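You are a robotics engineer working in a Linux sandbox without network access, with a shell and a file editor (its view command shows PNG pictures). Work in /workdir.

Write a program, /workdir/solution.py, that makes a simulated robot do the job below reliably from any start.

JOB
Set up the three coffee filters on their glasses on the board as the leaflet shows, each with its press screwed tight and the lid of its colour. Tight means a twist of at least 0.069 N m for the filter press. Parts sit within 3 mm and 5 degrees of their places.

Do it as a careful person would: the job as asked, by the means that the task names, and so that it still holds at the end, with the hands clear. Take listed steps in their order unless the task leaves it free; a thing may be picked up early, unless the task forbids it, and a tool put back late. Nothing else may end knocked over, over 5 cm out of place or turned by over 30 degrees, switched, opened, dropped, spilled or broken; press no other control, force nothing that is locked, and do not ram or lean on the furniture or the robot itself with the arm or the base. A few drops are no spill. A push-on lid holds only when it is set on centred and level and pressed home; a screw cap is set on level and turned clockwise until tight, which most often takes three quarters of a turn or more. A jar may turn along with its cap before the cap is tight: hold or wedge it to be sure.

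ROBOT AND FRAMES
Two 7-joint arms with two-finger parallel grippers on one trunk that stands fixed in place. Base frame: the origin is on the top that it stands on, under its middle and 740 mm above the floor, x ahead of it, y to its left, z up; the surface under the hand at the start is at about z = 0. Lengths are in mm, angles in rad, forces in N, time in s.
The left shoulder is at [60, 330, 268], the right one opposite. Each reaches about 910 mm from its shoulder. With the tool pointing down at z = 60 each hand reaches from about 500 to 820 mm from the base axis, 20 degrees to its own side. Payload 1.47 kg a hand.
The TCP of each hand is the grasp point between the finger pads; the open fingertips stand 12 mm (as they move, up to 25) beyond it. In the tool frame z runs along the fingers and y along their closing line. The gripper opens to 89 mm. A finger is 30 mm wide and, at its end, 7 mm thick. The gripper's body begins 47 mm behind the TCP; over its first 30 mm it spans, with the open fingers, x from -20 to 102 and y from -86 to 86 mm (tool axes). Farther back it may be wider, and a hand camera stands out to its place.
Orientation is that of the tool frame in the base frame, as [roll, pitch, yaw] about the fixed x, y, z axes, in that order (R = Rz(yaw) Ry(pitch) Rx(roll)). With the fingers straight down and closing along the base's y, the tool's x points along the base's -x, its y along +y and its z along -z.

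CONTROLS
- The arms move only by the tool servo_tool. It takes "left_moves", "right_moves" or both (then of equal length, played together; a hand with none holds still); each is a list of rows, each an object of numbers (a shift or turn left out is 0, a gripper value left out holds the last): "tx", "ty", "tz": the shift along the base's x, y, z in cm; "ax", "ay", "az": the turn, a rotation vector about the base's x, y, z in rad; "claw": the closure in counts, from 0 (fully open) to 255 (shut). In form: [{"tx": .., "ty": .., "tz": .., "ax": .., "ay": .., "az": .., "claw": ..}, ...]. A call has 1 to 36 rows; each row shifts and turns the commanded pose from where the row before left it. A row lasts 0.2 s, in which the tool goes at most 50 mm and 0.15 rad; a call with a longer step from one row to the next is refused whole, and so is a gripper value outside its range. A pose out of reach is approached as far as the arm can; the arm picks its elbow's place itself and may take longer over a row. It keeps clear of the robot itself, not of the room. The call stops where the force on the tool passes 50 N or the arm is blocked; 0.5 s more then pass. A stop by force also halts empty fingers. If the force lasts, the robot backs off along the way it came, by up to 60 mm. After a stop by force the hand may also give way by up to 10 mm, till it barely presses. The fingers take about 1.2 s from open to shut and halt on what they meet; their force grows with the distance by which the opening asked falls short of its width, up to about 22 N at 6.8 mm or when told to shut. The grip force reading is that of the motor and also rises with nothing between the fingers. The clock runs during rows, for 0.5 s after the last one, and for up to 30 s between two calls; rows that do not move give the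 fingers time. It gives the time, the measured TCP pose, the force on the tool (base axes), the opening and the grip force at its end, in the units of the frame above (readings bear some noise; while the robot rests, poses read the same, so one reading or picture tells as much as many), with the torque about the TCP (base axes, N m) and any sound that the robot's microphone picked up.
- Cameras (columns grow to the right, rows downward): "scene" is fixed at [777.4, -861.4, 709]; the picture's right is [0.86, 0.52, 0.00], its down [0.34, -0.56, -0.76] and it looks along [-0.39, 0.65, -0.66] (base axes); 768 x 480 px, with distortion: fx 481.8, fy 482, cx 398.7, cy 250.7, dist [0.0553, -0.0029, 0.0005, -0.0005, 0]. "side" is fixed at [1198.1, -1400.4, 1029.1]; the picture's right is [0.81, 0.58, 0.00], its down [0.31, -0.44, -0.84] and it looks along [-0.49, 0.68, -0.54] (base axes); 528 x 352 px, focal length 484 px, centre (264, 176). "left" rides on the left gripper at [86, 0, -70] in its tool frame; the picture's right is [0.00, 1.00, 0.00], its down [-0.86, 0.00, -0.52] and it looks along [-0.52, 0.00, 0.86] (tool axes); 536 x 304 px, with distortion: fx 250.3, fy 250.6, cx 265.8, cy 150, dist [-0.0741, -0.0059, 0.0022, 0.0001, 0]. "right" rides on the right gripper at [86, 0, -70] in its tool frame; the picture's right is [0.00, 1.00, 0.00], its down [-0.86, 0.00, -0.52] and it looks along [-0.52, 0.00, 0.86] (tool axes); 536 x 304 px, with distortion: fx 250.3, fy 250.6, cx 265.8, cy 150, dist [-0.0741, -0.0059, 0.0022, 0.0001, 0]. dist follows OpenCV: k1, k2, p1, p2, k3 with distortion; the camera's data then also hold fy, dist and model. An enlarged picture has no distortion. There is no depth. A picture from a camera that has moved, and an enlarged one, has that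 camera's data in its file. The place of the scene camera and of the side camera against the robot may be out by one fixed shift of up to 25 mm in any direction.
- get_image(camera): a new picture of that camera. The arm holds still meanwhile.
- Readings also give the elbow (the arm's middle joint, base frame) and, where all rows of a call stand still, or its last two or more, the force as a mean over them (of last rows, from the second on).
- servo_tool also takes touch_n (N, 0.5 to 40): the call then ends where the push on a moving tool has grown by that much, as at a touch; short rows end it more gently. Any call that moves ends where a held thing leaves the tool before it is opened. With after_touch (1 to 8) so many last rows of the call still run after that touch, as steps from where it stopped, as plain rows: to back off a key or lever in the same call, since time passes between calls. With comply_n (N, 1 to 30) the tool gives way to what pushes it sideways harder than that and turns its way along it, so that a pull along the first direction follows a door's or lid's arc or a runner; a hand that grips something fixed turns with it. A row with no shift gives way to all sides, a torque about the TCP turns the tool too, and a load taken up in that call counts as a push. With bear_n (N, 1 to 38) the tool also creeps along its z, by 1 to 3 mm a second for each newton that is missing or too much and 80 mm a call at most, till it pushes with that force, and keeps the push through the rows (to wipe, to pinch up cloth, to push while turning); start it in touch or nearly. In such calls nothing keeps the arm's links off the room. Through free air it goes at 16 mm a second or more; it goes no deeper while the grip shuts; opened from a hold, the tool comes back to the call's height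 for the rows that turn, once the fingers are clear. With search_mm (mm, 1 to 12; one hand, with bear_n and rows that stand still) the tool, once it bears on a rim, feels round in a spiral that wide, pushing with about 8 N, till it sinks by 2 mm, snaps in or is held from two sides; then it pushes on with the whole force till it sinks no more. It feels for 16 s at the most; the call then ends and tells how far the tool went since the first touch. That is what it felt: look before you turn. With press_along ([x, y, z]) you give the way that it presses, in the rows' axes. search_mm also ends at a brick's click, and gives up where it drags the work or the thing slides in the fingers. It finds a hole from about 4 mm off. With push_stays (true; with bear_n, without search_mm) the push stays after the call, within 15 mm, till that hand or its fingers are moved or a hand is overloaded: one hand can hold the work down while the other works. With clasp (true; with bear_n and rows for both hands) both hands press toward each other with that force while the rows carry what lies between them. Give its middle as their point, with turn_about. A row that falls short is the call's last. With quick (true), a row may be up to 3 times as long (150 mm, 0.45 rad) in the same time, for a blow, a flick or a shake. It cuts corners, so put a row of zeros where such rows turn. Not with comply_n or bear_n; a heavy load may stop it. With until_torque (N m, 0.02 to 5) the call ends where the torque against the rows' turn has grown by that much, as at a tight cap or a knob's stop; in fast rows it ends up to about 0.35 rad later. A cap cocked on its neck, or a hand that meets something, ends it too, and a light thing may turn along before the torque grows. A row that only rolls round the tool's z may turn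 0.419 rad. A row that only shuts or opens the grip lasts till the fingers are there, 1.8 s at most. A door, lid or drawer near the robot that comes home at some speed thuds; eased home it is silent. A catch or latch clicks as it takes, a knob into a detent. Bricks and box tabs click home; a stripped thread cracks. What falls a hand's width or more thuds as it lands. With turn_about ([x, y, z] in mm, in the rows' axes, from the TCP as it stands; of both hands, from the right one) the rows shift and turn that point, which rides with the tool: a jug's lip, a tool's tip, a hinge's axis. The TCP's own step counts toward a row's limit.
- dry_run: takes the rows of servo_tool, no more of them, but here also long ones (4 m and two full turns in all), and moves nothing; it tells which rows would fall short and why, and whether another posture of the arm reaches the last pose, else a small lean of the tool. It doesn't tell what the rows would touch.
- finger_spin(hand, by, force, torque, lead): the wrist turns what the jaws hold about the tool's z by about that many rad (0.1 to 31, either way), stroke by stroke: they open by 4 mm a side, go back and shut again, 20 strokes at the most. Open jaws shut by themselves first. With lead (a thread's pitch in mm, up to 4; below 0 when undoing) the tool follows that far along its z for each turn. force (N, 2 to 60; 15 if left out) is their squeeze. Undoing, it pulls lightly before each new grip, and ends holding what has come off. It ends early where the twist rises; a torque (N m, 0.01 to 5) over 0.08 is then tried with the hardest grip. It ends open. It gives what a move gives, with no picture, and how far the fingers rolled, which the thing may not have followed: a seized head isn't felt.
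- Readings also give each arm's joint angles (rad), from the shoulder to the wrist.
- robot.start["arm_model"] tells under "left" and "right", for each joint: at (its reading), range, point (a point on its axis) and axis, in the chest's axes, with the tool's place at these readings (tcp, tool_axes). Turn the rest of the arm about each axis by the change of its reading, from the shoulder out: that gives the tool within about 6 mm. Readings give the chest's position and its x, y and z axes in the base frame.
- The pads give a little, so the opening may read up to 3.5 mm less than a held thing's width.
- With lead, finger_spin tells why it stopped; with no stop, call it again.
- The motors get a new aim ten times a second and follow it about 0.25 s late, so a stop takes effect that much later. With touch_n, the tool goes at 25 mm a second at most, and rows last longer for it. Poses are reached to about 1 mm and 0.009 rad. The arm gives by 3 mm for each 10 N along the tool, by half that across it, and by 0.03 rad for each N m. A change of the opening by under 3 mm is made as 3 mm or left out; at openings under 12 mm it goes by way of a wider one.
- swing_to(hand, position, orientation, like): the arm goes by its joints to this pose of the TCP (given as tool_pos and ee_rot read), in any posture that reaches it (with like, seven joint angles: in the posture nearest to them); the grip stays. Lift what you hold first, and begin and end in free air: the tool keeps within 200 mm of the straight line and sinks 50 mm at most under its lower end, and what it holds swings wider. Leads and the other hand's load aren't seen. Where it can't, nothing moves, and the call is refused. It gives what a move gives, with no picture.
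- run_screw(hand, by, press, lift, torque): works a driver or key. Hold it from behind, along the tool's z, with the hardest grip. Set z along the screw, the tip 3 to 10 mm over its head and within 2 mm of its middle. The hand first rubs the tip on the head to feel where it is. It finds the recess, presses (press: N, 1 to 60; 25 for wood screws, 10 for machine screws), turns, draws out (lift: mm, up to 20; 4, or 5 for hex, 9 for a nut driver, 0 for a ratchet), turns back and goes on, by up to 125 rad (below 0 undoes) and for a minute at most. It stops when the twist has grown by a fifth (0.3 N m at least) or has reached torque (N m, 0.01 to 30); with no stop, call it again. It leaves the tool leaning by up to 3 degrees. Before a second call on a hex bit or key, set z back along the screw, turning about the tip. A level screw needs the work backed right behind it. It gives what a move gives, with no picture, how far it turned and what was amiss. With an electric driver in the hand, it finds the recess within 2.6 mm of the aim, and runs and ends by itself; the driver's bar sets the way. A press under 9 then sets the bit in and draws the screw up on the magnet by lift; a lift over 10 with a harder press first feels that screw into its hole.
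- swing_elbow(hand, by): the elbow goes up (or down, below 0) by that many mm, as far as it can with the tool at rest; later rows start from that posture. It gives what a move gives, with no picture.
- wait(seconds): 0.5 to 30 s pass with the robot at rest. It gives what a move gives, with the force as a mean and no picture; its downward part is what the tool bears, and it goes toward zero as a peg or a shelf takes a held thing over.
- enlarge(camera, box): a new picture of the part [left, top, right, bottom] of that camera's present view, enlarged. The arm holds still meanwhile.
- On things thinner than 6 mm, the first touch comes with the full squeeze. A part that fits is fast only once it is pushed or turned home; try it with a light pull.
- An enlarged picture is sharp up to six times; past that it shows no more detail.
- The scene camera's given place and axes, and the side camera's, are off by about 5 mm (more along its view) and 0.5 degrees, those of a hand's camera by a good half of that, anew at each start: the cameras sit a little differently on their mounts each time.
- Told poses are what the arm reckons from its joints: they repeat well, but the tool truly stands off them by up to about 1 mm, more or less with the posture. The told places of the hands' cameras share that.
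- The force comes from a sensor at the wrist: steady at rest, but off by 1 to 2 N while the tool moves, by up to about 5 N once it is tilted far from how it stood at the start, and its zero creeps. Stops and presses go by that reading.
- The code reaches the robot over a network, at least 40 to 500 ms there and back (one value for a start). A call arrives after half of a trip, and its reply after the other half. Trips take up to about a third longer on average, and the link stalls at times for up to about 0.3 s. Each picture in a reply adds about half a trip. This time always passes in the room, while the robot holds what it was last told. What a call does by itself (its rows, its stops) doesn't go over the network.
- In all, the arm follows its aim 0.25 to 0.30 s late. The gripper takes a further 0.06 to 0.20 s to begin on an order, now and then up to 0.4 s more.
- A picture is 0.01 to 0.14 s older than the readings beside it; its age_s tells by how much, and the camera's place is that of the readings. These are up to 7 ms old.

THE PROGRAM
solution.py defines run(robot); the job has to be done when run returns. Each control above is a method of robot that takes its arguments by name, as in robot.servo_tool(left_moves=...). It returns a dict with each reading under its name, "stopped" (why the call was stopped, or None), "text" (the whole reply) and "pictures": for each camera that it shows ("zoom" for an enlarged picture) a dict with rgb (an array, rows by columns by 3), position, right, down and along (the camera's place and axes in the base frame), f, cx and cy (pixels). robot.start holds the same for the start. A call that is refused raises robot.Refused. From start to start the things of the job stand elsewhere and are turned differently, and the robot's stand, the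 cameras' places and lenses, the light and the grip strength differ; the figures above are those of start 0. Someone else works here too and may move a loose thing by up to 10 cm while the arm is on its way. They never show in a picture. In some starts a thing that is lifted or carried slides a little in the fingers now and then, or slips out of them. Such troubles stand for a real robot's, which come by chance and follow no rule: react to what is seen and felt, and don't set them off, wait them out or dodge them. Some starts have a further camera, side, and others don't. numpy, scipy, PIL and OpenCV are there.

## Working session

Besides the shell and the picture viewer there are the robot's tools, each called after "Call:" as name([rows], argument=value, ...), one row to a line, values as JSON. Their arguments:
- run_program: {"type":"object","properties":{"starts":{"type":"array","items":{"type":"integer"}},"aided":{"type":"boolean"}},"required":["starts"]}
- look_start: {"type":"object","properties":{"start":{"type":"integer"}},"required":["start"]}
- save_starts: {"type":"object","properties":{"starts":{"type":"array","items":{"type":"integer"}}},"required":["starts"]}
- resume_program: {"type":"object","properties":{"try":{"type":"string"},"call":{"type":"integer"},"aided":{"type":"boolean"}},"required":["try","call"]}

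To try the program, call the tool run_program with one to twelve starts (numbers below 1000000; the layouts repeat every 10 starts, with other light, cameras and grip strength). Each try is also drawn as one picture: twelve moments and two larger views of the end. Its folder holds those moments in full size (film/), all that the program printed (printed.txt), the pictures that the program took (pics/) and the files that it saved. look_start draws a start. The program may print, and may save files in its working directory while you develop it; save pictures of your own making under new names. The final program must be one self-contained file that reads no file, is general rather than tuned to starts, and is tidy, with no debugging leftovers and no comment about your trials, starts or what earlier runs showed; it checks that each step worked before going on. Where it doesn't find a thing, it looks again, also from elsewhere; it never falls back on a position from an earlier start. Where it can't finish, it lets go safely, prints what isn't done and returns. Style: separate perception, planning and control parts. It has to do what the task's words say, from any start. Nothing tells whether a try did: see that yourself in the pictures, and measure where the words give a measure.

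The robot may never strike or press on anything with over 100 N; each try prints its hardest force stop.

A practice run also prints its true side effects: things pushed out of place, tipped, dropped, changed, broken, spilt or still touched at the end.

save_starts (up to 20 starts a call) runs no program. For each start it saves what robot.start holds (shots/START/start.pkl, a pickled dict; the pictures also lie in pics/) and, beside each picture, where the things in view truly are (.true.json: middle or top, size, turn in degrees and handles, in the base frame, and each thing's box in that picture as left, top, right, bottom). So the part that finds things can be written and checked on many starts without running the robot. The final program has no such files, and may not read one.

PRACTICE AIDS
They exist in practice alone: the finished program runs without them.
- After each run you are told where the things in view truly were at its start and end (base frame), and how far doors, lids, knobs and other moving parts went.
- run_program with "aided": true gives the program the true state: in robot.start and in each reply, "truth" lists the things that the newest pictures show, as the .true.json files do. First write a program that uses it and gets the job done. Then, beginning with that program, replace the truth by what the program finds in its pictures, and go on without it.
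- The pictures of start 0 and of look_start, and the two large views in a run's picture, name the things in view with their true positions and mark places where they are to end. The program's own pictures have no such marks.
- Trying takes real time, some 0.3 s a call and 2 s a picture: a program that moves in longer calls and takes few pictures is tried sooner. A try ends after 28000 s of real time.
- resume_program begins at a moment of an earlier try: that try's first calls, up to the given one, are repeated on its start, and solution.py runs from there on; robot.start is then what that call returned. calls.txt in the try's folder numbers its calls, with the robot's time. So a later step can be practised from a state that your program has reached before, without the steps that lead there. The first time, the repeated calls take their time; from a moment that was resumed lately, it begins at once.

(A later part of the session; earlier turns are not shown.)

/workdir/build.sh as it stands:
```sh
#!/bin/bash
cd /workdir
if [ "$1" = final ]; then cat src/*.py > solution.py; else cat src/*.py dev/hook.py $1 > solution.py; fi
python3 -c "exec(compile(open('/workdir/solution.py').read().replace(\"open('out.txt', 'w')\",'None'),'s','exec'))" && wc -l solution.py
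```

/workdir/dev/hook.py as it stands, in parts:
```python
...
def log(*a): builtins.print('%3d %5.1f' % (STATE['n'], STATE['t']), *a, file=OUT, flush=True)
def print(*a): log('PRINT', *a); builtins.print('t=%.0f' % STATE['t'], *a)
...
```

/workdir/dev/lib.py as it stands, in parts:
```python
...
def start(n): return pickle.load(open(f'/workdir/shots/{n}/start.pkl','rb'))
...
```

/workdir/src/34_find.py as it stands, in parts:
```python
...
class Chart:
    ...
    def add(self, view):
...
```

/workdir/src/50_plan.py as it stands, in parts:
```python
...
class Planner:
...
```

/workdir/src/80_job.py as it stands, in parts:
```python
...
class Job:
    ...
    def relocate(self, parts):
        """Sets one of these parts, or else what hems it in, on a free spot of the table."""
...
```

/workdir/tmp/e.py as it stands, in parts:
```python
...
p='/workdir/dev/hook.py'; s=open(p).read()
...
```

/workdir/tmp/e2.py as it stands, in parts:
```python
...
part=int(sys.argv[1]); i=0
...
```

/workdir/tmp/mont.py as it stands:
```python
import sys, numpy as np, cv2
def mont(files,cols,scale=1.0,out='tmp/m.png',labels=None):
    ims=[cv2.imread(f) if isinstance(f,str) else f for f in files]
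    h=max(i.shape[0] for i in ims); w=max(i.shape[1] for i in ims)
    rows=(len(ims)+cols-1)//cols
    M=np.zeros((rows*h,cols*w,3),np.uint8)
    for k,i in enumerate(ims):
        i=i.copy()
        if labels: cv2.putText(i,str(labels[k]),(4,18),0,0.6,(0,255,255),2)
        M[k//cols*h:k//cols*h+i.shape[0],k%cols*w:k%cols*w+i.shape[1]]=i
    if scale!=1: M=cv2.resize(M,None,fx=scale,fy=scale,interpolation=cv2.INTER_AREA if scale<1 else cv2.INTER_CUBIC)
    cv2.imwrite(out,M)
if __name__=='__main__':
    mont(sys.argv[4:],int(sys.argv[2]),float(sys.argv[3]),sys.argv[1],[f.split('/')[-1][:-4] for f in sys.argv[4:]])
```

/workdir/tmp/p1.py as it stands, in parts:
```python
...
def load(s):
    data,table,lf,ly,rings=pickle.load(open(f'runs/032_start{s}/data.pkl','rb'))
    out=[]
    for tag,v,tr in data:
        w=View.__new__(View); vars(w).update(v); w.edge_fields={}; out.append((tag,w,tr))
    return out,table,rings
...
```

```bash
cd /workdir && cat src/80_job.py; cat dev/hook.py; cat dev/x_slip.py
```

```text
# ======================================================================================
# The job
# ======================================================================================

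@dataclass
class Load:
    """A part in a hand. looks is the hold as the hand's picture suggests it, which is a little biased."""
    hand: Hand
    part: Thing
    hold: Hold
    looks: Hold


def see_hold(view, hold, doubt):
    """The hold that a hand's picture of its own load suggests, or None.

    One picture tells depth and tilt poorly, so each wider search must raise the match by doubt to be believed.
    """
    position, axes = tool_pose_of(view)
    x, y, z = axes.T
    pads = position + (fingertip_reach(hold.width) - hold.shape.grip_depth) * z
    held, best = fit([view], hold.thing(position, axes), [(y, 1)])
    for shifts, tilts, margin in (([(x, 2), (z, 2)], [(y, 0.05)], doubt), ([(UP, 24)], [], 0.1),
                                  ([(x, 10), (z, 10)], [(y, 0.25)], 0.1)):
        moved, match = fit([view], held, shifts + [(y, 1)], tilts, pads)
        if match > best + margin:
            held = moved
        best = max(best, match)
    return hold.seen_as(held, position, axes) if best > GOOD_MATCH else None


class Job:
    PATIENCE = 14           # steps in a row that may bring the job no further
    RUN_FORCE, TIGHT_FORCES, TIGHT_TORQUE = 9, (27, 32, 36), 0.12
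    THREAD_TURN = 2.98 * 2 * np.pi

    def __init__(self, robot):
        self.team = Team(robot)
        self.world, self.planner, self.survey = self.team.world, self.team.planner, Survey(self.team)
        self.load = None
        self.charted = False        # whether the loose parts are known
        self.upset = False          # whether anything has gone wrong so far
        self.inspected = False      # whether the stations have been looked over since the last part was set

    def run(self):
        furthest, idle = 0, 0
        while idle < self.PATIENCE and (step := self.next_step()):
            try:
                step()
            except Trouble as trouble:
                print(f"Setback: {trouble}")
                self.charted, self.upset = False, bool(self.world.things()[3:]) or self.upset
                self.let_go()
            progress = sum(len(station.stack) + station.tight for station in self.world.stations)
            idle = 0 if progress > furthest else idle + (step != self.take_stock or not self.charted)
            if progress > furthest:
                self.planner.failures.clear()
            furthest = max(furthest, progress)

    def next_step(self):
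        """The leaflet's order: all glasses, all cups, all presses, each screwed tight, then all lids."""
        world = self.world
        if not world.stations:
            return self.find_bearings
        for side in HANDS:
            if side not in self.survey.calibrated:
                return partial(self.survey.calibrate, side)
        if not self.charted:
            return self.take_stock
        if strays := [part for part in world.loose if part.level > 10]:
            return partial(self.relocate, strays)
        for shape in STEPS:
            for station in world.stations:
                if shape is PRESS and station.holds(PRESS) and not station.tight:
                    return partial(self.screw, station)
            if waiting := [station for station in world.stations if not station.holds(shape)]:
                return partial(self.transfer, shape, waiting)
        return None if self.inspected else self.inspect

    def find_bearings(self):
        for hand in self.team.hands.values():
            hand.rise(380)
        self.survey.find_board()

    def take_stock(self):
        if self.upset:
            self.world.unknown_below = GLASS.height + 10
            self.survey.review_stations()
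        self.survey.find_parts(self.upset)
        self.charted = True

    def inspect(self):
        self.survey.review_stations()
        self.inspected, self.charted = True, not self.world.missing()
        self.upset |= not self.charted

    def transfer(self, shape, stations):
        """Sets one part of this shape in its place; far parts and far stations come first."""
        def remoteness(thing):
            return -min(np.linalg.norm(thing.foot - hand.arm.shoulder) for hand in self.team.hands.values())

        parts = sorted((part for part in self.world.loose if part.shape is shape), key=remoteness)
        moves = [(part, station) for station in sorted(stations, key=lambda station: remoteness(station.ring))
                 for part in parts if part.kind in station.wanted() and part.standing]
        if not parts:
            raise Trouble(f"a {shape.name} is missing")
        rests = self.team.rests()
        plan = self.planner.transfer(moves, self.team.postures(), rests, self.team.busy)
        if not plan:
            return self.relocate(parts)
        pick, station = plan
        self.take(pick, rests)
        self.put(station)

    def relocate(self, parts):
        """Sets one of these parts, or else what hems it in, on a free spot of the table."""
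        def nearness(thing):
            return min(np.linalg.norm(thing.middle - part.middle) for part in parts)

        rests = self.team.rests()
        neighbours = sorted((part for part in self.world.loose if 0 < nearness(part) < 110), key=nearness)
        for part in parts + neighbours:
            if pick := self.planner.relocation(part, self.team.postures(), rests):
                self.take(pick, rests)
                near = self.set_down() + part.shape.height / 2 * UP
                self.world.unknown_below = GLASS.height + 10
                found = self.survey.examine(near, [part.kind])
                if not found:
                    raise Trouble(f"the {part} is not where it was set down")
                self.world.loose.append(found)
                self.world.unknown_below = 0
                return
        raise Trouble(f"the {parts[0]} cannot be reached")

    def take(self, pick, rests):
        part, hold = pick.part, pick.hold

        def aim(reach):
            found = measure(self.team.close_up(hand, part), part, reach)
            if not found:
                raise Trouble(f"the {part} is not where it was")
            part.foot, part.axis = found.foot, found.axis
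            return hold.tool_pose(part.foot, pick.yaw, part.axis)

        self.planner.failures[pick.side, hold.tilt] += 1
        hand = self.team.engage(pick.side, rests)
        hand.set_gap(hold.open_gap)
        self.team.go(hand, pick.posture)
        if not self.survey.unchanged(hand):
            raise Trouble("things on the table have moved")
        try:
            position, axes = hold.tool_pose(part.foot, pick.yaw, part.axis)
            hand.glide(position - hold.standoff * axes[:, 2], axes)
            position, axes = aim(12)
            hand.glide(position - hold.standoff * axes[:, 2], axes)
            if hand.feel(position, 5, 25):
                if np.linalg.norm(position - hand.position) > 4:
                    raise Trouble(f"the fingers met something on the way to the {part}")
                hand.glide(hand.position + 2 * UP)
            elif part.standing and np.linalg.norm((position := aim(6)[0]) - hand.position) > 1.2:
                hand.glide(position)
            hand.set_gap(0)
            if abs(hand.gap - hold.width) > 3.5:
                raise Trouble(f"the {part} is not between the fingers as it should be")
            view = self.team.close_up(hand, part)
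        finally:
            self.world.loose.remove(part)
        if part.standing:
            hold = hold.seen_as(measure(view, part, 3) or part, *tool_pose_of(view))
        self.load = Load(hand, part, hold, see_hold(view, hold, 0) or hold)
        hand.glide(hand.aim + UNSEAT * UP, speed=40)
        hand.glide(hand.aim + pick.lift)

    def present_hold(self, doubt):
        """How the part sits in the fingers now; it may have slid since the grasp."""
        load = self.load
        hand, hold = load.hand, load.hold
        if abs(hand.gap - hold.width) > 4:
            raise Trouble(f"the {load.part} has slipped out")
        looks = see_hold(self.team.close_up(hand, hold.thing(hand.position, hand.axes)), load.looks, doubt)
        if not looks:
            raise Trouble(f"the {load.part} cannot be made out in the fingers")
        load.hold = replace(hold, tilt=hold.tilt + looks.tilt - load.looks.tilt,
                            foot=hold.foot + (looks.foot - load.looks.foot) * [1, 0, 1])
        load.looks = looks
        return load.hold

    def put(self, station):
        hand, part, hold = self.load.hand, self.load.part, self.load.hold
        shape, socket = part.shape, station.socket
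        depth = socket.top[2] - shape.seat
        place = self.planner.place(hand.side, hand.posture, self.team.partner(hand).posture, hold, station)
        if not place:
            raise Trouble(f"the {part} cannot be brought to its place")
        self.team.go(hand, place.posture, hold)
        lookout = hand.position
        for doubt in (0.12, 0.05, 0.0):
            hold = self.present_hold(doubt)
            held = hold.thing(hand.position, hand.axes)
            found = measure(self.team.close_up(hand, socket, station.stack, held), socket, 7)
            if not found:
                raise Trouble(f"the {socket} is not where it was")
            socket.foot = found.foot
            position, axes = hold.tool_pose(station.seat(shape), place.yaw)
            above = position + (place.hover - shape.seat) * UP
            hand.glide(above, axes)
            hand.glide(position + (depth + 6) * UP, axes, 70)
            if hand.feel(position - 12 * UP, 3, 10) and hand.position[2] - position[2] < depth / 2:
                break
            hand.glide(above)
            hand.glide(lookout)
        else:
            raise Trouble(f"the {part} does not go into its place")
        hand.set_gap(hold.release_gap)
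        self.load, self.inspected = None, False
        station.stack.append(replace(part, foot=station.seat(shape)))
        hand.glide(above)
        if shape is not PRESS:      # a press is checked by touch, as it is screwed
            self.check_top(hand, station)

    def check_top(self, hand, station):
        top = station.stack[-1]
        found = measure(self.team.close_up(hand, top, station.stack), top, 6)
        if not found or np.linalg.norm(found.foot - top.foot) > 3:
            raise Trouble(f"the {top} does not sit in its place")
        top.foot = found.foot

    def screw(self, station):
        """Runs the press down its thread and tightens it, with the shut fingertips on its knob.

        The push that drives the knob also keeps the cup from turning along on its glass.
        """
        rests, press = self.team.rests(), station.stack[-1]
        plans = [(side, self.planner.turning(side, self.team.hands[side].posture, rests[other(side)], station))
                 for side in (self.team.busy, other(self.team.busy))]
        side, plan = max(plans, key=lambda entry: min(entry[1][2], 3) if entry[1] else 0)
        if not plan:
            raise Trouble("no hand can turn this press")
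        hand, (posture, yaw, stroke) = self.team.engage(side, rests), plan
        hand.set_gap(0)
        self.team.go(hand, posture)
        cup = measure(self.team.close_up(hand, station.socket, station.stack), station.socket, 7)
        if not cup:
            raise Trouble(f"the {station.socket} is not where it was")
        knob = np.append(cup.foot[:2], PRESS.seat + PRESS.height + fingertip_reach(0))
        poised, heights = knob + 4 * UP, []
        hand.glide(knob + 20 * UP, tool_axes(yaw, 0))
        if hand.feel(poised, 3, 15):
            raise Trouble("the press stands too high")

        def work(force, angle, step):
            """One stroke; whether the twist ended it."""
            if np.linalg.norm((hand.position - knob) * FLAT) > 1.2:
                hand.glide(poised, tool_axes(yaw, 0))
            if not hand.feel(knob - 8 * UP, 3, 10):
                raise Trouble("the press's knob was not felt")
            heights.append(hand.position[2])
            turned, firm = hand.press_and_turn(knob, force, min(angle, stroke), step, self.TIGHT_TORQUE)
            station.turned += max(turned, 0.3)
            station.sunk += heights[-2:][0] - heights[-1]
            press.foot = np.append(cup.foot[:2], PRESS.seat - np.clip(station.sunk, 0, 3))
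            hand.roll_back(poised, turned)
            return firm

        for force in self.TIGHT_FORCES:
            goal = max(self.THREAD_TURN, station.turned + np.pi)
            while station.turned < goal - 0.1:
                work(self.RUN_FORCE, goal - station.turned, 0.35)
            if work(force, 1.5, 0.14) and station.sunk > 1.2:
                station.tight = True
                break
        hand.glide(knob + TURNING_HOVER * UP)
        if not station.tight:
            raise Trouble("the press does not come tight")

    def set_down(self):
        """Sets the held part on a free spot of the table, and returns that spot."""
        hand, part, hold = self.load.hand, self.load.part, self.load.hold
        lay = self.planner.lay(hand.side, hand.posture, self.team.partner(hand).posture, hold)
        if not lay:
            raise Trouble(f"the {part} cannot be set down")
        self.team.go(hand, lay.posture, hold)
        hand.glide(lay.position + 35 * UP, lay.axes)
        hand.feel(lay.position + 8 * UP, 3, 25) or hand.feel(lay.position - 12 * UP, 3, 10)
        hand.set_gap(hold.release_gap)
        self.load = None
        hand.glide(hand.aim - hold.standoff * lay.axes[:, 2] + 10 * UP, speed=50)
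        hand.rise(CLEAR_HEIGHT)
        return lay.spot

    def let_go(self):
        """Sets down what is still held and gets the hand clear, as far as that can be done."""
        hand = self.team.hands[self.team.busy]
        with suppress(Trouble):
            if self.load and hand.gap > self.load.hold.width - 4:
                hand.back_off()
                self.set_down()
        with suppress(Trouble):
            if self.load and hand.gap > self.load.hold.width - 4:
                hand.feel(hand.position * FLAT, 3, 25)
        self.load = None
        with suppress(Trouble):
            if hand.position[2] < CLEAR_HEIGHT + 40:
                hand.set_gap(max(hand.gap + 12, 30))
                hand.back_off()
                hand.rise(CLEAR_HEIGHT)

    def clear_away(self):
        with suppress(Trouble):
            self.team.engage(other(self.team.busy), self.team.rests())

    def undone(self):
        """What is still to do, in words."""
        if not self.world.stations:
            return ["everything, as the board was not found"]
        lacking = [f"the {shape.name} of the {station.colour} filter" for station in self.world.stations
                   for shape, _ in station.wanted()]
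        return lacking + [f"tightening the press of the {station.colour} filter" for station in self.world.stations
                          if not station.tight]


def run(robot):
    job = Job(robot)
    job.run()
    job.clear_away()
    print("Not done: " + "; ".join(job.undone()) if job.undone() else "The three filters are set up.")


# ---- development logging ----
import builtins, pickle, time, traceback, sys
np.set_printoptions(precision=1, suppress=True, linewidth=220)
OUT = open('out.txt', 'w'); LOG = []; STATE = {'t': 0, 'truth': [], 'n': 0}; FITS = []; T0 = time.process_time()
def log(*a): builtins.print('%3d %5.1f' % (STATE['n'], STATE['t']), *a, file=OUT, flush=True)
def print(*a): log('PRINT', *a); builtins.print('t=%.0f' % STATE['t'], *a)
_call = Hand.call
def call(self, control, **k):
    STATE['n'] += 1
    try: r = _call(self, control, **k)
    except Trouble as e: log('REFUSED', e, k, self.posture.round(2).tolist()); raise
    STATE['t'] = r.get('time_s', STATE['t'])
    if 'truth' in r and control in ('get_image', 'enlarge'): STATE['truth'] = r['truth']
    LOG.append((self.side, control, k, {a: b for a, b in r.items() if a != 'pictures'}))
    if control in ('servo_tool', 'swing_to'):
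        extra = [l for l in r['text'].split('\n') if not l.startswith(('left', 'right', 'chest', 'time_s', 'stopped'))]
        log('  ', self.side[0], control[:5], {a: b for a, b in k.items() if a.endswith(('_n', 'torque'))} or '', self.position, 'F', self.reading('ft_force'), 'Tz %.2f' % self.reading('wrist_torque')[2], 'gap', self.gap, (r['stopped'] or '')[:110], extra or '')
    return r
Hand.call = call
def true_of(thing):
    c = [t for t in STATE['truth'] if t['name'].endswith(thing.shape.name)]
    if not c: return ''
    t = min(c, key=lambda t: np.linalg.norm(np.array(t['centre']) - thing.middle))
    return 'err %s tilt %s' % (thing.middle - t['centre'], t['tilt'])
_fit = fit
def fit(views, thing, shifts, tilts=(), pivot=None, grain=1.0):
    f, m = _fit(views, thing, shifts, tilts, pivot, grain); view = views[0]
    if len(views) > 1 or STATE.get('quiet'): return f, m
    if thing.shape is not RING or view.lens[0] == 0: log('fit', 'HELD' if tilts else '', thing, 'moved', f.foot - thing.foot, 'tilt %.1f' % np.degrees(np.arccos(min(1, f.axis[2]))), 'match %.2f' % m, true_of(f))
    FITS.append(dict(n=STATE['n'], view={a: b for a, b in vars(view).items() if a not in ('rgb', 'light', 'paint', 'edge_fields')} | {'mount_error': view.mount_error.copy()}, shape=thing.shape.name, foot=thing.foot, axis=thing.axis, found=(f.foot, f.axis), match=m, shifts=shifts, tilts=tilts, pivot=pivot, truth=STATE['truth']))
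    return f, m
_cal = calibrate
def calibrate(views, rings):
    r = _cal(views, rings); e = views[0].mount_error
    log('calib', e[:3], np.degrees(e[3:]).round(2).tolist(), r and [x.foot[:2] for x in r], [t['centre'] for t in STATE['truth'] if 'board' in t['name']]); return r
calibrate_ = calibrate
def wrap_method(cls, name, after=None):
    f = getattr(cls, name)
    def g(self, *a, **k):
        log('>>', name, *[x for x in a if isinstance(x, (str, Thing))], 'cpu %.0f' % (time.process_time() - T0))
        r = f(self, *a, **k)
        if after: after(self, r, *a)
        return r
    setattr(cls, name, g)
wrap_method(Survey, 'find_leaflet', lambda s, r: log(r, s.world.leaflet))
wrap_method(Survey, 'find_board'); wrap_method(Survey, 'calibrate'); wrap_method(Survey, 'explore')
wrap_method(Survey, 'find_parts', lambda s, r, *a: log('parts', [(str(t), t.foot[:2].round().tolist()) for t in s.world.loose]))
wrap_method(Job, 'transfer'); wrap_method(Job, 'put'); wrap_method(Job, 'screw'); wrap_method(Job, 'let_go')
_see = see_hold
def see_hold(view, hold, doubt):
    STATE['quiet'] = True; r = _see(view, hold, doubt); STATE['quiet'] = False
    if r:
        p, a = tool_pose_of(view); th = r.thing(p, a); d = r.foot - hold.foot
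        log('SLID' if np.abs(d[::2]).max() > 0.05 and sys._getframe(1).f_code.co_name != 'take' else 'held', hold.shape.name, d, '%.1f' % np.degrees(r.tilt - hold.tilt), 'm %.2f' % _fit([view], th, [(a[:, 1], 0)])[1], true_of(th))
    return r
wrap_method(Job, 'take', lambda s, r, pick, rests: log('took', pick.part, pick.side, 'tilt %.0f merit %.0f' % (np.degrees(pick.hold.tilt), pick.merit)))
wrap_method(Job, 'relocate'); wrap_method(Job, 'set_down'); wrap_method(Survey, 'review_stations')
IDENT = []; _ident = identify; _sits = sits
def bare(v): return {a: b for a, b in vars(v).items() if a not in ('light', 'paint', 'edge_fields')} | {'mount_error': v.mount_error.copy()}
def pack(t): return (t.shape.name, t.colour, t.foot, t.axis)
def identify(views, kinds, near, known, level=None):
    STATE['quiet'] = True; r = _ident(views, kinds, near, known, level); m = r and _fit(views, r, [(UP, 0)])[1]; STATE['quiet'] = False
    log('IDENT', [c + ' ' + s.name for s, c in kinds], near, level, '->', r and '%s lean %.0f brg %.0f at %s m %.2f ev %.0f %s' % (r, np.degrees(r.lean), np.degrees(r.bearing), r.middle, m, evidence(views, r, known), true_of(r)))
    IDENT.append((STATE['n'], [bare(v) for v in views], [(s.name, c) for s, c in kinds], near, level, STATE['truth'], [pack(t) for t in known])); pickle.dump(IDENT, open('ident.pkl', 'wb')); return r
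def sits(views, thing, known):
    STATE['quiet'] = True; r = _sits(views, thing, known); f, m = free_fit(views, thing, (1.5, 1.0)); STATE['quiet'] = False
    log('SITS', thing, bool(r), f.middle - thing.middle, 'lean %.1f m %.2f ev %.0f' % (np.degrees(f.lean), m, evidence(views, f, known)), true_of(thing)); return r
_parts = Chart.parts
def parts(self, least=0.3):
    r = _parts(self, least); log('chart', ' | '.join('%s %d,%d %.2f/%.1f' % (t, *t.foot[:2], s, l) for t, s, l in r if s > 0.4)); return r
Chart.parts = parts
_run = run
def run(robot):
    try: _run(robot)
    except BaseException: log(traceback.format_exc()); raise
    finally:
        log('end cpu %.0f' % (time.process_time() - T0)); pickle.dump((LOG, FITS), open('log.pkl', 'wb'))


# ---- practice harness: lets parts go at random moments of the carry ----
_jinit = Job.__init__
def jinit(self, robot):
    _jinit(self, robot); STATE['job'] = self; STATE['dropped'] = Counter(); STATE['fuse'] = None
    STATE['rng'] = np.random.default_rng(int(abs(float(robot.start['pictures']['scene']['f']) * 1000)) + SEED)
Job.__init__ = jinit
_take = Job.take
def take(self, pick, rests):
    rng = STATE['rng']; shape = pick.part.shape
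    STATE['fuse'] = rng.choice(FUSES) if pick.part.standing and shape.name in DROP and STATE['dropped'][shape] < PER_SHAPE and rng.random() < 0.6 else None
    return _take(self, pick, rests)
Job.take = take
_call2 = Hand.call
def call(self, control, **k):
    job = STATE.get('job')
    if job and job.load and STATE['fuse'] is not None and control in ('servo_tool', 'swing_to') and 'claw' not in str(k):
        STATE['fuse'] -= 1
        if STATE['fuse'] <= 0:
            rng = STATE['rng']; STATE['fuse'] = None; STATE['dropped'][job.load.part.shape] += 1
            claw = max(0, round(255 * (1 - (self.gap + 7) / FULL_GAP))); d = rng.normal(0, 1, 3) * [1.0, 1.0, 0.1]; a = rng.normal(0, 0.04, 2)
            if 'touch_n' in k or self.position[2] > 150 and control == 'servo_tool': d, a = d * 0.12, a * 0.3
            row = dict(tx=float(d[0]), ty=float(d[1]), tz=abs(float(d[2])), ax=float(a[0]), ay=float(a[1]))
            _call2(self, 'servo_tool', **{self.side + '_moves': [row, dict(row, claw=claw), row, row, {}]})
            _call2(self, 'servo_tool', **{self.side + '_moves': [{'claw': 255}]}); self.aim, self.aim_axes = self.position, self.axes
            return {'stopped': 'DROP %s at %s' % (job.load.part, self.position)}
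    return _call2(self, control, **k)
Hand.call = call
SEED, PER_SHAPE, DROP, FUSES = 0, 1, ('glass', 'cup', 'press', 'lid'), (3, 3, 3, 4, 4, 5, 6)
```

```bash
cd /workdir && cat > dev/x_corner.py <<'EOF'


# ---- practice harness: the first part of each shape is moved in a corner hold ----
_holds = Planner.holds_for
_transfer = Job.transfer
DONE = set()
def transfer(self, shape, stations):
    if shape not in DONE:
        DONE.add(shape)
        short = SHORT[int(abs(float(self.team.hands['left'].robot.start['pictures']['scene']['f']) * 1000)) % len(SHORT)]
        def holds_for(planner, part):
            r = [e for e in _holds(planner, part) if abs(e[0] - (40 + 60 * short)) < 0.1] if part.standing else _holds(planner, part)
            log('PRINT corner holds', short, len(r)); return r
        Planner.holds_for = holds_for
        parts = sorted((p for p in self.world.loose if p.shape is shape), key=lambda p: -min(np.linalg.norm(p.foot - h.arm.shoulder) for h in self.team.hands.values()))
        try: return self.relocate(parts)
        finally: Planner.holds_for = _holds
    return _transfer(self, shape, stations)
Job.transfer = transfer
SHORT = (0.3, 0.15, 0.0)
EOF
./build.sh dev/x_corner.py
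```

```text
2453 solution.py
```

Call:
run_program(starts=[40,41,43], aided=true)

```text
start 40: the program ran to its end; ended at 1021 s after 726 calls; force stops 0; side effects: none; picture: runs/037_start40/film.png
truly, at the start (base frame, mm): serving board middle [343.0, -243.0, 14.0], turned -39.0 degrees; small glass middle [334.0, -62.0, 38.0], turned -46.0 degrees; red filter cup middle [615.0, -369.0, 27.0], turned -44.0 degrees; red filter lid middle [98.0, -123.0, 21.0], turned -18.0 degrees; small glass middle [193.0, 40.0, 38.0], turned -50.0 degrees; gold filter cup middle [725.0, -390.0, 27.0], turned -50.0 degrees; gold filter lid middle [194.0, -82.0, 21.0], turned -32.0 degrees; small glass middle [270.0, 103.0, 38.0], turned -34.0 degrees; blue filter cup middle [550.0, -269.0, 27.0], turned -38.0 degrees; blue filter lid middle [83.0, 114.0, 21.0], turned -40.0 degrees; filter press middle [441.0, -436.0, 23.0], turned -26.0 degrees; filter press middle [545.0, -510.0, 23.0], turned -36.0 degrees; filter press middle [628.0, -529.0, 23.0], turned -13.0 degrees; leaflet middle [588.0, -34.0, 133.0], turned -34.0 degrees
truly, at the end (base frame, mm): serving board middle [343.0, -243.0, 14.0], turned -39.0 degrees; small glass middle [419.0, -302.0, 58.0], turned 179.0 degrees; red filter cup middle [271.0, -182.0, 116.0], turned -2.0 degrees; red filter lid middle [271.0, -183.0, 158.0], turned -30.0 degrees; small glass middle [344.0, -241.0, 58.0], turned -114.0 degrees; gold filter cup middle [345.0, -242.0, 116.0], turned -47.0 degrees; gold filter lid middle [346.0, -242.0, 158.0], turned 171.0 degrees; small glass middle [270.0, -182.0, 58.0], turned -100.0 degrees; blue filter cup middle [420.0, -302.0, 116.0], turned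 -106.0 degrees; blue filter lid middle [421.0, -303.0, 158.0], turned 116.0 degrees; filter press middle [271.0, -182.0, 134.0], turned 100.0 degrees; filter press middle [345.0, -242.0, 134.0], turned 11.0 degrees; filter press middle [420.0, -302.0, 134.0], turned 113.0 degrees
t=96 Setback: the glass is not between the fingers as it should be
t=278 Setback: the gold cup is not between the fingers as it should be
t=432 Setback: things on the table have moved
t=858 Setback: the gold lid is not between the fingers as it should be
t=1021 The three filters are set up.

start 41: the program ran to its end; ended at 1181 s after 695 calls; force stops 0; side effects: none; picture: runs/037_start41/film.png
truly, at the start (base frame, mm): serving board middle [401.0, 47.0, 14.0], turned 173.0 degrees; small glass middle [556.0, -150.0, 38.0], turned -170.0 degrees; red filter cup middle [96.0, -85.0, 27.0], turned 176.0 degrees; red filter lid middle [626.0, -58.0, 21.0], turned 178.0 degrees; small glass middle [684.0, -164.0, 38.0], turned 147.0 degrees; gold filter cup middle [-24.0, -125.0, 27.0], turned 155.0 degrees; gold filter lid middle [647.0, 70.0, 21.0], turned 178.0 degrees; small glass middle [809.0, -166.0, 38.0], turned -179.0 degrees; blue filter cup middle [261.0, -132.0, 27.0], turned 148.0 degrees; blue filter lid middle [769.0, 29.0, 21.0], turned -171.0 degrees; filter press middle [173.0, 74.0, 23.0], turned 157.0 degrees; filter press middle [113.0, -1.0, 23.0], turned -142.0 degrees; filter press middle [89.0, 69.0, 23.0], turned 174.0 degrees; leaflet middle [515.0, -332.0, 133.0], turned -178.0 degrees
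truly, at the end (base frame, mm): serving board middle [401.0, 47.0, 14.0], turned 173.0 degrees; small glass middle [307.0, 57.0, 58.0], turned -100.0 degrees; red filter cup middle [494.0, 34.0, 116.0], turned -32.0 degrees; red filter lid middle [494.0, 35.0, 158.0], turned 130.0 degrees; small glass middle [401.0, 45.0, 58.0], turned -144.0 degrees; gold filter cup middle [401.0, 45.0, 116.0], turned 106.0 degrees; gold filter lid middle [401.0, 45.0, 158.0], turned 166.0 degrees; small glass middle [495.0, 34.0, 58.0], turned 147.0 degrees; blue filter cup middle [307.0, 56.0, 116.0], turned -73.0 degrees; blue filter lid middle [308.0, 56.0, 158.0], turned -74.0 degrees; filter press middle [401.0, 45.0, 134.0], turned 121.0 degrees; filter press middle [494.0, 34.0, 134.0], turned -37.0 degrees; leaflet middle [515.0, -332.0, 133.0], turned -178.0 degrees
t=101 Setback: the glass is not between the fingers as it should be
t=347 Setback: the blue cup is not between the fingers as it should be
t=573 Setback: the press is not between the fingers as it should be
t=1009 Setback: the blue lid is not between the fingers as it should be
t=1181 The three filters are set up.

start 43: the program ran to its end; ended at 1415 s after 140 calls; force stops 0; side effects: none; picture: runs/037_start43/film.png
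truly, at the start (base frame, mm): serving board middle [454.0, 25.0, 14.0], turned 174.0 degrees; small glass middle [606.0, -102.0, 38.0], turned 174.0 degrees; red filter cup middle [219.0, -132.0, 27.0], turned -170.0 degrees; red filter lid middle [763.0, 179.0, 21.0], turned 153.0 degrees; small glass middle [712.0, -56.0, 38.0], turned -165.0 degrees; gold filter cup middle [97.0, -76.0, 27.0], turned -175.0 degrees; gold filter lid middle [703.0, 47.0, 21.0], turned 157.0 degrees; small glass middle [857.0, -19.0, 38.0], turned -166.0 degrees; blue filter cup middle [346.0, -146.0, 27.0], turned -180.0 degrees; blue filter lid middle [833.0, 76.0, 21.0], turned -170.0 degrees; filter press middle [237.0, -26.0, 23.0], turned 168.0 degrees; filter press middle [245.0, 68.0, 23.0], turned -163.0 degrees; filter press middle [25.0, 133.0, 23.0], turned 173.0 degrees; leaflet middle [500.0, -335.0, 133.0], turned -180.0 degrees
truly, at the end (base frame, mm): serving board middle [454.0, 25.0, 14.0], turned 174.0 degrees; small glass middle [606.0, -102.0, 38.0], turned 174.0 degrees; red filter cup middle [219.0, -132.0, 27.0], turned -170.0 degrees; red filter lid middle [763.0, 179.0, 21.0], turned 153.0 degrees; small glass middle [712.0, -56.0, 38.0], turned -165.0 degrees; gold filter cup middle [97.0, -76.0, 27.0], turned -175.0 degrees; gold filter lid middle [703.0, 47.0, 21.0], turned 157.0 degrees; small glass middle [857.0, -19.0, 38.0], turned -166.0 degrees; blue filter cup middle [346.0, -146.0, 27.0], turned -180.0 degrees; blue filter lid middle [833.0, 76.0, 21.0], turned -170.0 degrees; filter press middle [237.0, -26.0, 23.0], turned 168.0 degrees; filter press middle [245.0, 68.0, 23.0], turned -163.0 degrees; filter press middle [25.0, 133.0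, 23.0], turned 173.0 degrees
t=83 Setback: the left camera could not be calibrated on the board
t=182 Setback: the left camera could not be calibrated on the board
t=282 Setback: the left camera could not be calibrated on the board
t=382 Setback: the left camera could not be calibrated on the board
t=481 Setback: the left camera could not be calibrated on the board
t=581 Setback: the left camera could not be calibrated on the board
t=680 Setback: the left camera could not be calibrated on the board
t=780 Setback: the left camera could not be calibrated on the board
t=880 Setback: the left camera could not be calibrated on the board
t=980 Setback: the left camera could not be calibrated on the board
t=1079 Setback: the left camera could not be calibrated on the board
t=1179 Setback: the left camera could not be calibrated on the board
t=1278 Setback: the left camera could not be calibrated on the board
t=1378 Setback: the left camera could not be calibrated on the board
t=1415 Not done: the glass of the red filter; the cup of the red filter; the press of the red filter; the lid of the red filter; the glass of the gold filter; the cup of the gold filter; the press of the gold filter; the lid of the gold filter; the glass of the blue filter; the cup of the blue filter; the press of the blue filter; the lid of the blue filter; tightening the press of the red filter; tightening the press of the gold filter; tightening the press of the blue filter
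```

```bash
cd /workdir && head -70 runs/037_start43/out.txt | cut -c1-220; ls runs/037_start43/pics | head -30
```

```text
  1   1.9    l servo  [425.9 321.9 380.8] F [0.  0.  0.2] Tz -0.01 gap 88.8  
  2   3.4    r servo  [386.2 -61.4 380.2] F [0.1 0.2 0. ] Tz -0.02 gap 88.8  
  2   3.4 >> find_board cpu 0
  2   3.4 >> find_leaflet cpu 0
  4   6.2    r swing  [ 457.2 -134.6  345.1] F [-0.1 -0.2  0.1] Tz 0.01 gap 88.8  
  6   7.2 ['red', 'gold', 'blue'] Leaflet(foot=array([ 499. , -239.5,    0. ]), yaw=np.float64(3.141592653589793))
  8   9.6    r swing  [468.  -15.9 315.5] F [ 0.1  0.2 -0.4] Tz -0.03 gap 88.8  
 10  10.6 >> calibrate left cpu 1
 11  12.4    r swing  [301.7  72.5 399.7] F [0.2 0.1 0. ] Tz 0.00 gap 88.8  
 12  14.4    r swing  [ 10.5 137.3 400.2] F [0.1 0.2 0. ] Tz 0.00 gap 88.8  
 14  46.9    l swing  [402.1 149.2 346.3] F [-0.1 -0.3 -1.4] Tz 0.01 gap 88.8  
 15  49.6    l swing  [406.2 107.6 154.9] F [ 1.1  0.8 -3.4] Tz -0.17 gap 88.8  
 18  81.5    l swing  [406.4 107.3 155.4] F [ 1.1  0.8 -3.3] Tz -0.16 gap 88.8  
 20  82.6 PRINT Setback: the left camera could not be calibrated on the board
 20  82.6 >> let_go cpu 210
 21 115.4    l servo {'touch_n': 8} [393.9 129.2 202.7] F [ 0.9  0.6 -3.3] Tz -0.14 gap 88.8  
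 21 115.4 >> calibrate left cpu 210
 22 116.9    r swing  [ 11.1 137.4 400.3] F [0.1 0.1 0.2] Tz 0.02 gap 88.8  
 24 149.2    l swing  [407.  107.9 155.2] F [ 0.9  0.8 -3.1] Tz -0.14 gap 88.8  
 27 181.2    l swing  [406.9 107.9 155.3] F [ 0.9  0.7 -3.1] Tz -0.14 gap 88.8  
 29 182.2 PRINT Setback: the left camera could not be calibrated on the board
 29 182.2 >> let_go cpu 415
 30 215.0    l servo {'touch_n': 8} [394.5 129.3 202. ] F [ 0.9  0.9 -3.2] Tz -0.16 gap 88.8  
 30 215.0 >> calibrate left cpu 415
 31 216.5    r swing  [ 11.1 137.4 400.3] F [ 0.   0.3 -0.1] Tz 0.01 gap 88.8  
 33 248.9    l swing  [407.1 107.7 154.9] F [ 0.9  0.7 -3.2] Tz -0.15 gap 88.8  
 36 280.8    l swing  [407.1 107.9 155.2] F [ 1.   0.7 -3.2] Tz -0.15 gap 88.8  
 38 281.9 PRINT Setback: the left camera could not be calibrated on the board
 38 281.9 >> let_go cpu 626
 39 314.6    l servo {'touch_n': 8} [394.7 129.5 201.9] F [ 1.   0.7 -3.1] Tz -0.15 gap 88.8  
 39 314.6 >> calibrate left cpu 626
 40 316.1    r swing  [ 11.1 137.4 400.3] F [0.  0.3 0. ] Tz 0.01 gap 88.8  
 42 348.5    l swing  [407.2 107.5 155.2] F [ 1.   0.8 -3. ] Tz -0.16 gap 88.8  
 45 380.4    l swing  [407.  107.7 155.4] F [ 1.1  0.8 -3. ] Tz -0.16 gap 88.8  
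 47 381.5 PRINT Setback: the left camera could not be calibrated on the board
 47 381.5 >> let_go cpu 830
 48 414.2    l servo {'touch_n': 8} [395.1 129.3 202.2] F [ 1.2  0.7 -3. ] Tz -0.16 gap 88.8  
 48 414.2 >> calibrate left cpu 830
 49 415.7    r swing  [ 11.1 137.4 400.3] F [0.2 0.1 0. ] Tz 0.01 gap 88.8  
 51 448.1    l swing  [406.4 107.5 154.9] F [ 1.1  0.8 -3.2] Tz -0.16 gap 88.8  
 54 480.0    l swing  [406.8 107.5 155. ] F [ 1.   0.6 -3. ] Tz -0.14 gap 88.8  
 56 481.1 PRINT Setback: the left camera could not be calibrated on the board
 56 481.1 >> let_go cpu 1025
 57 513.9    l servo {'touch_n': 8} [394.4 128.9 201.8] F [ 1.2  0.5 -3.1] Tz -0.16 gap 88.8  
 57 513.9 >> calibrate left cpu 1025
 58 515.4    r swing  [ 11.1 137.4 400.3] F [0.3 0.4 0.1] Tz 0.02 gap 88.8  
 60 547.7    l swing  [406.3 106.9 155.1] F [ 1.2  0.6 -3. ] Tz -0.16 gap 88.8  
 63 579.6    l swing  [406.2 107.1 155.4] F [ 1.2  0.6 -3. ] Tz -0.15 gap 88.8  
 65 580.7 PRINT Setback: the left camera could not be calibrated on the board
 65 580.7 >> let_go cpu 1225
 66 613.5    l servo {'touch_n': 8} [394.2 128.  202.8] F [ 1.4  0.4 -3.3] Tz -0.17 gap 88.8  
 66 613.5 >> calibrate left cpu 1225
 67 615.0    r swing  [ 11.1 137.4 400.3] F [ 0.3  0.2 -0.1] Tz 0.01 gap 88.8  
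 69 647.4    l swing  [406.4 107.3 154.8] F [ 1.2  0.4 -2.9] Tz -0.16 gap 88.8  
 72 679.3    l swing  [406.4 107.6 154.9] F [ 1.5  0.5 -3. ] Tz -0.18 gap 88.8  
 74 680.4 PRINT Setback: the left camera could not be calibrated on the board
 74 680.4 >> let_go cpu 1430
 75 713.1    l servo {'touch_n': 8} [394.3 128.5 201.8] F [ 1.3  0.6 -3.2] Tz -0.17 gap 88.8  
 75 713.1 >> calibrate left cpu 1430
 76 714.6    r swing  [ 11.1 137.4 400.3] F [0.4 0.  0.1] Tz 0.02 gap 88.8  
 78 747.0    l swing  [407.  107.9 154.9] F [ 1.9  0.4 -3.1] Tz -0.22 gap 88.8  
 81 778.9    l swing  [407.1 108.1 155.2] F [ 1.5  0.4 -3. ] Tz -0.17 gap 88.8  
 83 780.0 PRINT Setback: the left camera could not be calibrated on the board
 83 780.0 >> let_go cpu 1631
 84 812.8    l servo {'touch_n': 8} [395.1 129.6 202.6] F [ 1.3  0.4 -3.1] Tz -0.16 gap 88.8  
 84 812.8 >> calibrate left cpu 1631
 85 814.3    r swing  [ 11.1 137.4 400.3] F [0.  0.1 0.2] Tz 0.02 gap 88.8  
 87 846.6    l swing  [407.2 107.7 154.3] F [ 1.2  0.5 -2.9] Tz -0.16 gap 88.8  
 90 878.6    l swing  [407.  107.7 154.7] F [ 1.4  0.6 -2.9] Tz -0.18 gap 88.8  
 92 879.7 PRINT Setback: the left camera could not be calibrated on the board
000_left.json
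000_left.png
000_right.json
000_right.png
000_scene.json
000_scene.png
000_side.json
000_side.png
003_scene.json
003_scene.png
006_right.json
006_right.png
007_scene.json
007_scene.png
010_right.json
010_right.png
019_left.json
019_left.png
023_left.json
023_left.png
031_left.json
031_left.png
035_left.json
035_left.png
043_left.json
043_left.png
047_left.json
047_left.png
055_left.json
055_left.png
```

```bash
cd /workdir && for s in 40 41; do grep -B9 "not between" runs/037_start$s/out.txt | grep -v chart | cut -c1-200 | tail -44 | awk 'NR%11>=6 || NR%11==0'; grep "corner holds" runs/037_start$s/out.txt | head -2; done
```

```text
 68  94.1    l servo {'touch_n': 5} [299.3 -69.8  70.8] F [-0.8  0.9 -0.1] Tz -0.09 gap 68.0  
 69  94.1 fit  glass moved [0.  0.8 0. ] tilt 0.0 match 0.50 err [-0.8  0.  -0.5] tilt 0
 70  96.2    l servo  [298.9 -69.9  70.9] F [-0.9  1.  -0.3] Tz -0.10 gap 0.0  
 70  96.2 PRINT Setback: the glass is not between the fingers as it should be
--
187 268.1    r servo  [ 205.1 -776.5  400. ] F [ 0.7 -0.1  0.2] Tz -0.01 gap 62.4  
195 276.5 fit  gold cup moved [ 0.2 -0.1  0. ] tilt 0.0 match 0.70 err [ 0.9 -2.9  0. ] tilt 0
196 278.4    r servo  [ 715.2 -426.    50.4] F [0.2 0.  0.3] Tz 0.02 gap 0.0  
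196 278.4 PRINT Setback: the gold cup is not between the fingers as it should be
--
594 849.6    l swing  [238.6 -91.9 184.1] F [-0.1 -1.   0.9] Tz 0.03 gap 32.4  
595 851.4    l swing  [203.6  -8.8  73.3] F [-0.2 -1.2  1.5] Tz 0.05 gap 32.4  
603 858.0    l servo  [197.  -49.6  38.9] F [-0.1 -1.   1.4] Tz 0.03 gap 0.0  
603 858.0 PRINT Setback: the gold lid is not between the fingers as it should be
 56  76.1 PRINT corner holds 0.3 3
184 261.1 PRINT corner holds 0.3 3
 62  97.9    l servo {'touch_n': 5} [ 775.3 -151.6   71.7] F [ 0.   0.2 -0.7] Tz -0.02 gap 68.1  
 63  97.9 fit  glass moved [-0.2 -0.2  0. ] tilt 0.0 match 0.46 err [-1.8 -0.2 -0.5] tilt 0
 64 100.7    l servo  [ 775.2 -152.    71.3] F [ 0.   0.3 -0.5] Tz -0.02 gap 0.0  
 64 100.7 PRINT Setback: the glass is not between the fingers as it should be
--
195 334.2    l servo  [401.8 403.6 459.8] F [-0.3 -0.1  0. ] Tz -0.01 gap 62.7  
203 344.2 fit  blue cup moved [-0.1  0.1  0. ] tilt 0.0 match 0.74 err [-0.4  0.2  0. ] tilt 0
204 346.9    l servo  [ 289.  -111.2   50.4] F [-0.3 -0.4  0.2] Tz -0.01 gap 0.0  
204 346.9 PRINT Setback: the blue cup is not between the fingers as it should be
--
315 562.9    l swing  [373.  -13.9 218.2] F [0. 0. 0.] Tz -0.01 gap 35.1  
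316 565.0    l swing  [171.4 -42.4  74.9] F [-0.2 -0.3  0.2] Tz -0.05 gap 35.1  
324 573.3    l servo  [138.7 -20.1  44. ] F [ 0.1 -0.5  0.2] Tz -0.05 gap 0.0  
324 573.3 PRINT Setback: the press is not between the fingers as it should be
--
570 995.5    l servo  [306.6  56.6 224.1] F [ 0.  -0.1  0.1] Tz 0.01 gap 32.1  
571 1000.4    l swing  [758.3 102.9  73.7] F [ 0.  -0.1 -0.2] Tz 0.00 gap 32.1  
574 1003.5    l servo  [761.5  75.6  51.7] F [ 0.2 -0.1  0.5] Tz -0.01 gap 32.1  
579 1008.9 PRINT Setback: the blue lid is not between the fingers as it should be
 51  79.2 PRINT corner holds 0.3 3
192 327.6 PRINT corner holds 0.3 3
```

View /workdir/runs/037_start43/film.png

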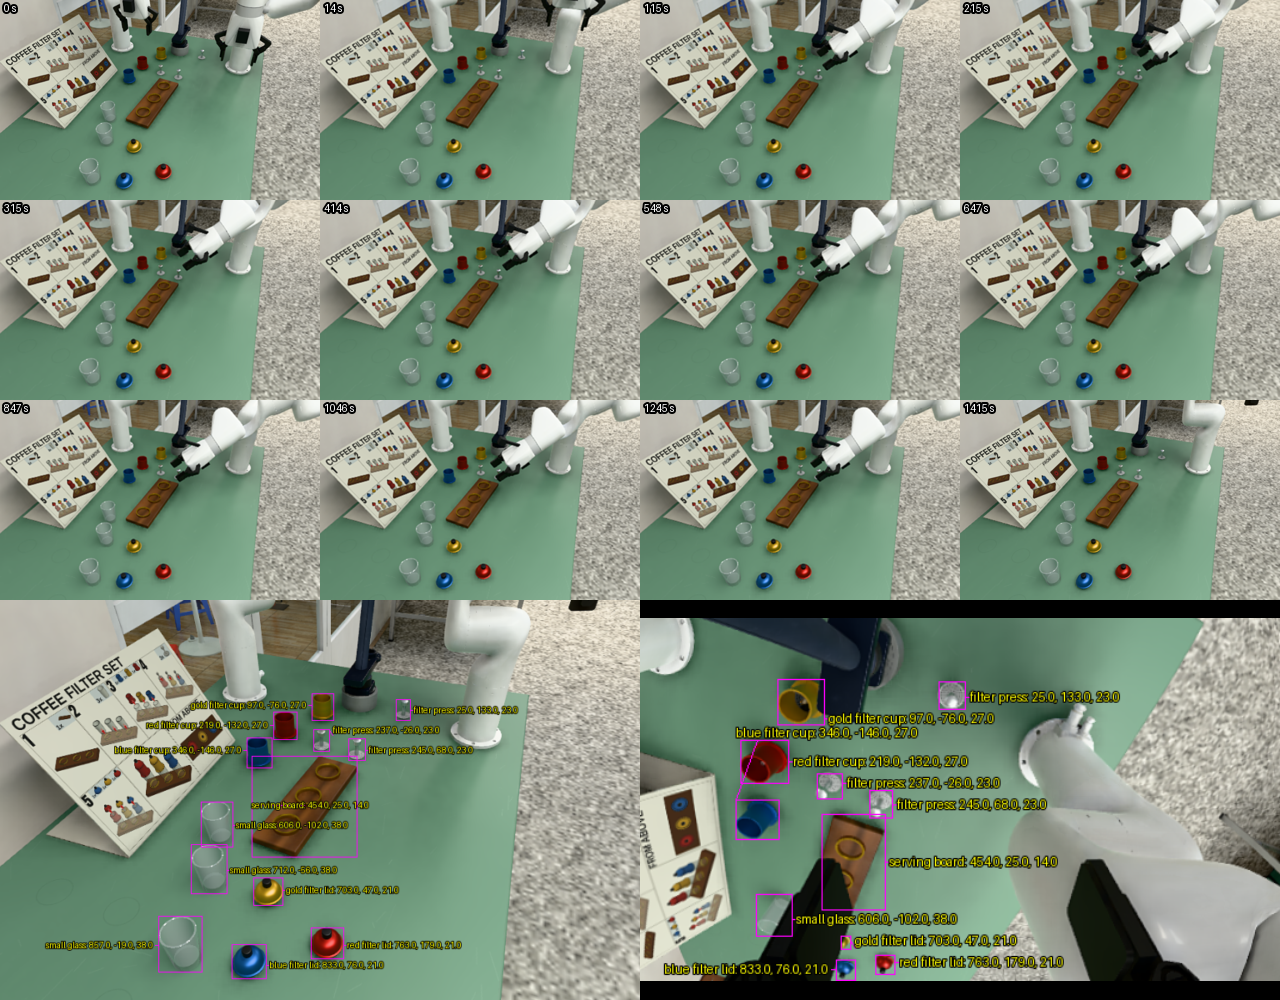

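```bash
cd /workdir && cat dev/lib.py; cat tmp/r1.py | head -40; python3 - <<'EOF'
import pickle, numpy as np
np.set_printoptions(precision=2, suppress=True, linewidth=200)
LOG, FITS = pickle.load(open('runs/037_start43/log.pkl','rb'))
for i,(side,c,k,r) in enumerate(LOG[:22]):
    if c=='swing_to': print(i+1, side, np.array(k['like']), np.array(r[side+'_joint angles']), r[side+'_elbow'])
print(LOG[0][3]['left_joint angles'], LOG[0][3]['right_joint angles'])
EOF
```

```text
import sys,glob,json,pickle,time,os
for f in sorted(glob.glob('/workdir/src/*.py')): exec(compile(open(f).read(),f,'exec'))
sys.path.insert(0,'/workdir/dev'); sys.path.insert(0,'/workdir/tmp')
from layouts import truth
from mont import mont
np.set_printoptions(precision=2,suppress=True,linewidth=200)
def start(n): return pickle.load(open(f'/workdir/shots/{n}/start.pkl','rb'))
def loadview(f):
    p=json.load(open(f[:-4]+'.json')); p['rgb']=cv2.imread(f)[...,::-1].copy(); return View(p)
SH={'glass':GLASS,'cup':CUP,'press':PRESS,'lid':LID}
def as_thing(t):
    w=t['name'].split(); sh=SH.get(w[-1])
    return sh and Thing(sh,w[0] if w[0] in COLOURS else 'pale',np.array([*t['centre'][:2],t['foot_top_z'][0]],float))
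def true_world(T,table,air):
    w=World(table,air,unknown_below=0)
    for t in T:
        c=np.array(t['centre'])*[1,1,0]; y=np.radians(t['yaw'])
        if t['name']=='leaflet': w.leaflet=Leaflet(c-96*heading(y+np.pi/2),y)
        elif t['name']=='serving board': w.stations=[Station([Thing(RING,'gold',c+UP*20+k*95*heading(y))],col) for k,col in zip((-1,0,1),COLOURS)]
        else: w.loose.append(as_thing(t))
    return w
def layout_truth(n):
    T={}
    for m in (n%10,n%10+10):
        for t in truth(m): T[(t['name'],tuple(np.round(np.array(t['centre'])/1)))]=t
    out=[]
    for t in T.values():
        if not any(u['name']==t['name'] and np.linalg.norm(np.subtract(u['centre'],t['centre']))<10 for u in out): out.append(t)
    return out
exec(open('dev/lib.py').read())
st=start(3); arms={h:Arm(st['arm_model'][h],np.array([0,0,268.])) for h in HANDS}
table=table_outline([View(p) for p in st['pictures'].values()]); print(table.round())
w=true_world(layout_truth(3),table,np.zeros((1,3))); P=Planner(w,arms); w.loose=[]
q={h:np.array(st[h+'_joint angles']) for h in HANDS}; rests={h:P.rest(h,q[h]) for h in HANDS}
print(arms['left'].shoulder)
for sh in STEPS:
    o=''
    for d in range(880,920,4):
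        g=Thing(sh,'red',arms['left'].shoulder*FLAT+d*heading(-0.25)); w.loose=[g]
        r=P.relocation(g,rests,rests); o+=' %d:%s'%(d,r and '%.0f'%np.degrees(r.hold.tilt) or '-')
    print(sh.name,o,flush=True)
for sh in ():
    o=''
    for d in range(780,920,20):
      k=0
      for b in np.arange(6)*np.pi/3:
        ax=leaning(sh.leans[0],b); g=Thing.about(sh,'red',arms['left'].shoulder*FLAT+d*heading(-0.25)+sh.middle_height(ax)*UP,ax); w.loose=[g]
        k+=P.relocation(g,rests,rests) is not None
      o+=' %d:%d'%(d,k)
    print('lying',sh.name,o,flush=True)
4 right [ 0.54 -0.05  0.    1.75 -0.15  1.53 -1.02] [ 0.47 -0.05  0.07  1.75 -0.15  1.53 -1.02] [91.9, -310.1, 563.0]
8 right [ 0.42  0.12  0.    1.72  0.55  1.39 -1.8 ] [ 0.39  0.12  0.04  1.72  0.54  1.39 -1.79] [140.9, -295.1, 552.0]
11 right [ 1.03  0.   -0.    1.54  0.    1.6  -1.79] [ 0.7   0.01  0.33  1.54 -0.    1.6  -1.79] [88.0, -284.0, 561.0]
12 right [ 1.68  0.   -0.    1.54  0.    1.6  -1.79] [ 1.01  0.    0.67  1.54  0.    1.59 -1.79] [55.0, -277.0, 561.1]
14 left [ 1.67 -0.97 -0.97  2.15 -0.37  1.33 -2.19] [ 1.66 -0.95 -0.97  2.15 -0.35  1.32 -2.2 ] [121.9, 545.9, 463.0]
15 left [ 1.75 -0.96 -1.29  2.92  0.73 -0.39 -1.63] [ 1.75 -0.95 -1.29  2.93  0.68 -0.39 -1.58] [149.9, 546.8, 451.2]
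18 left [ 1.75 -0.96 -1.29  2.92  0.73 -0.39 -1.63] [ 1.75 -0.94 -1.29  2.93  0.68 -0.39 -1.58] [150.1, 546.0, 452.0]
22 right [ 1.68  0.   -0.    1.54  0.    1.6  -1.79] [ 1.01  0.    0.67  1.54  0.    1.59 -1.79] [55.0, -277.0, 561.1]
[1.644, -0.972, -0.869, 1.894, -0.733, 1.904, -2.372] [0.627, -0.187, 0.056, 2.065, 0.01, 1.262, -2.461]
```

Call:
save_starts(starts=[43])

```text
shots/43: start.pkl, pics/000_scene.true.json, pics/000_right.true.json, pics/000_left.true.json, pics/000_side.true.json
```

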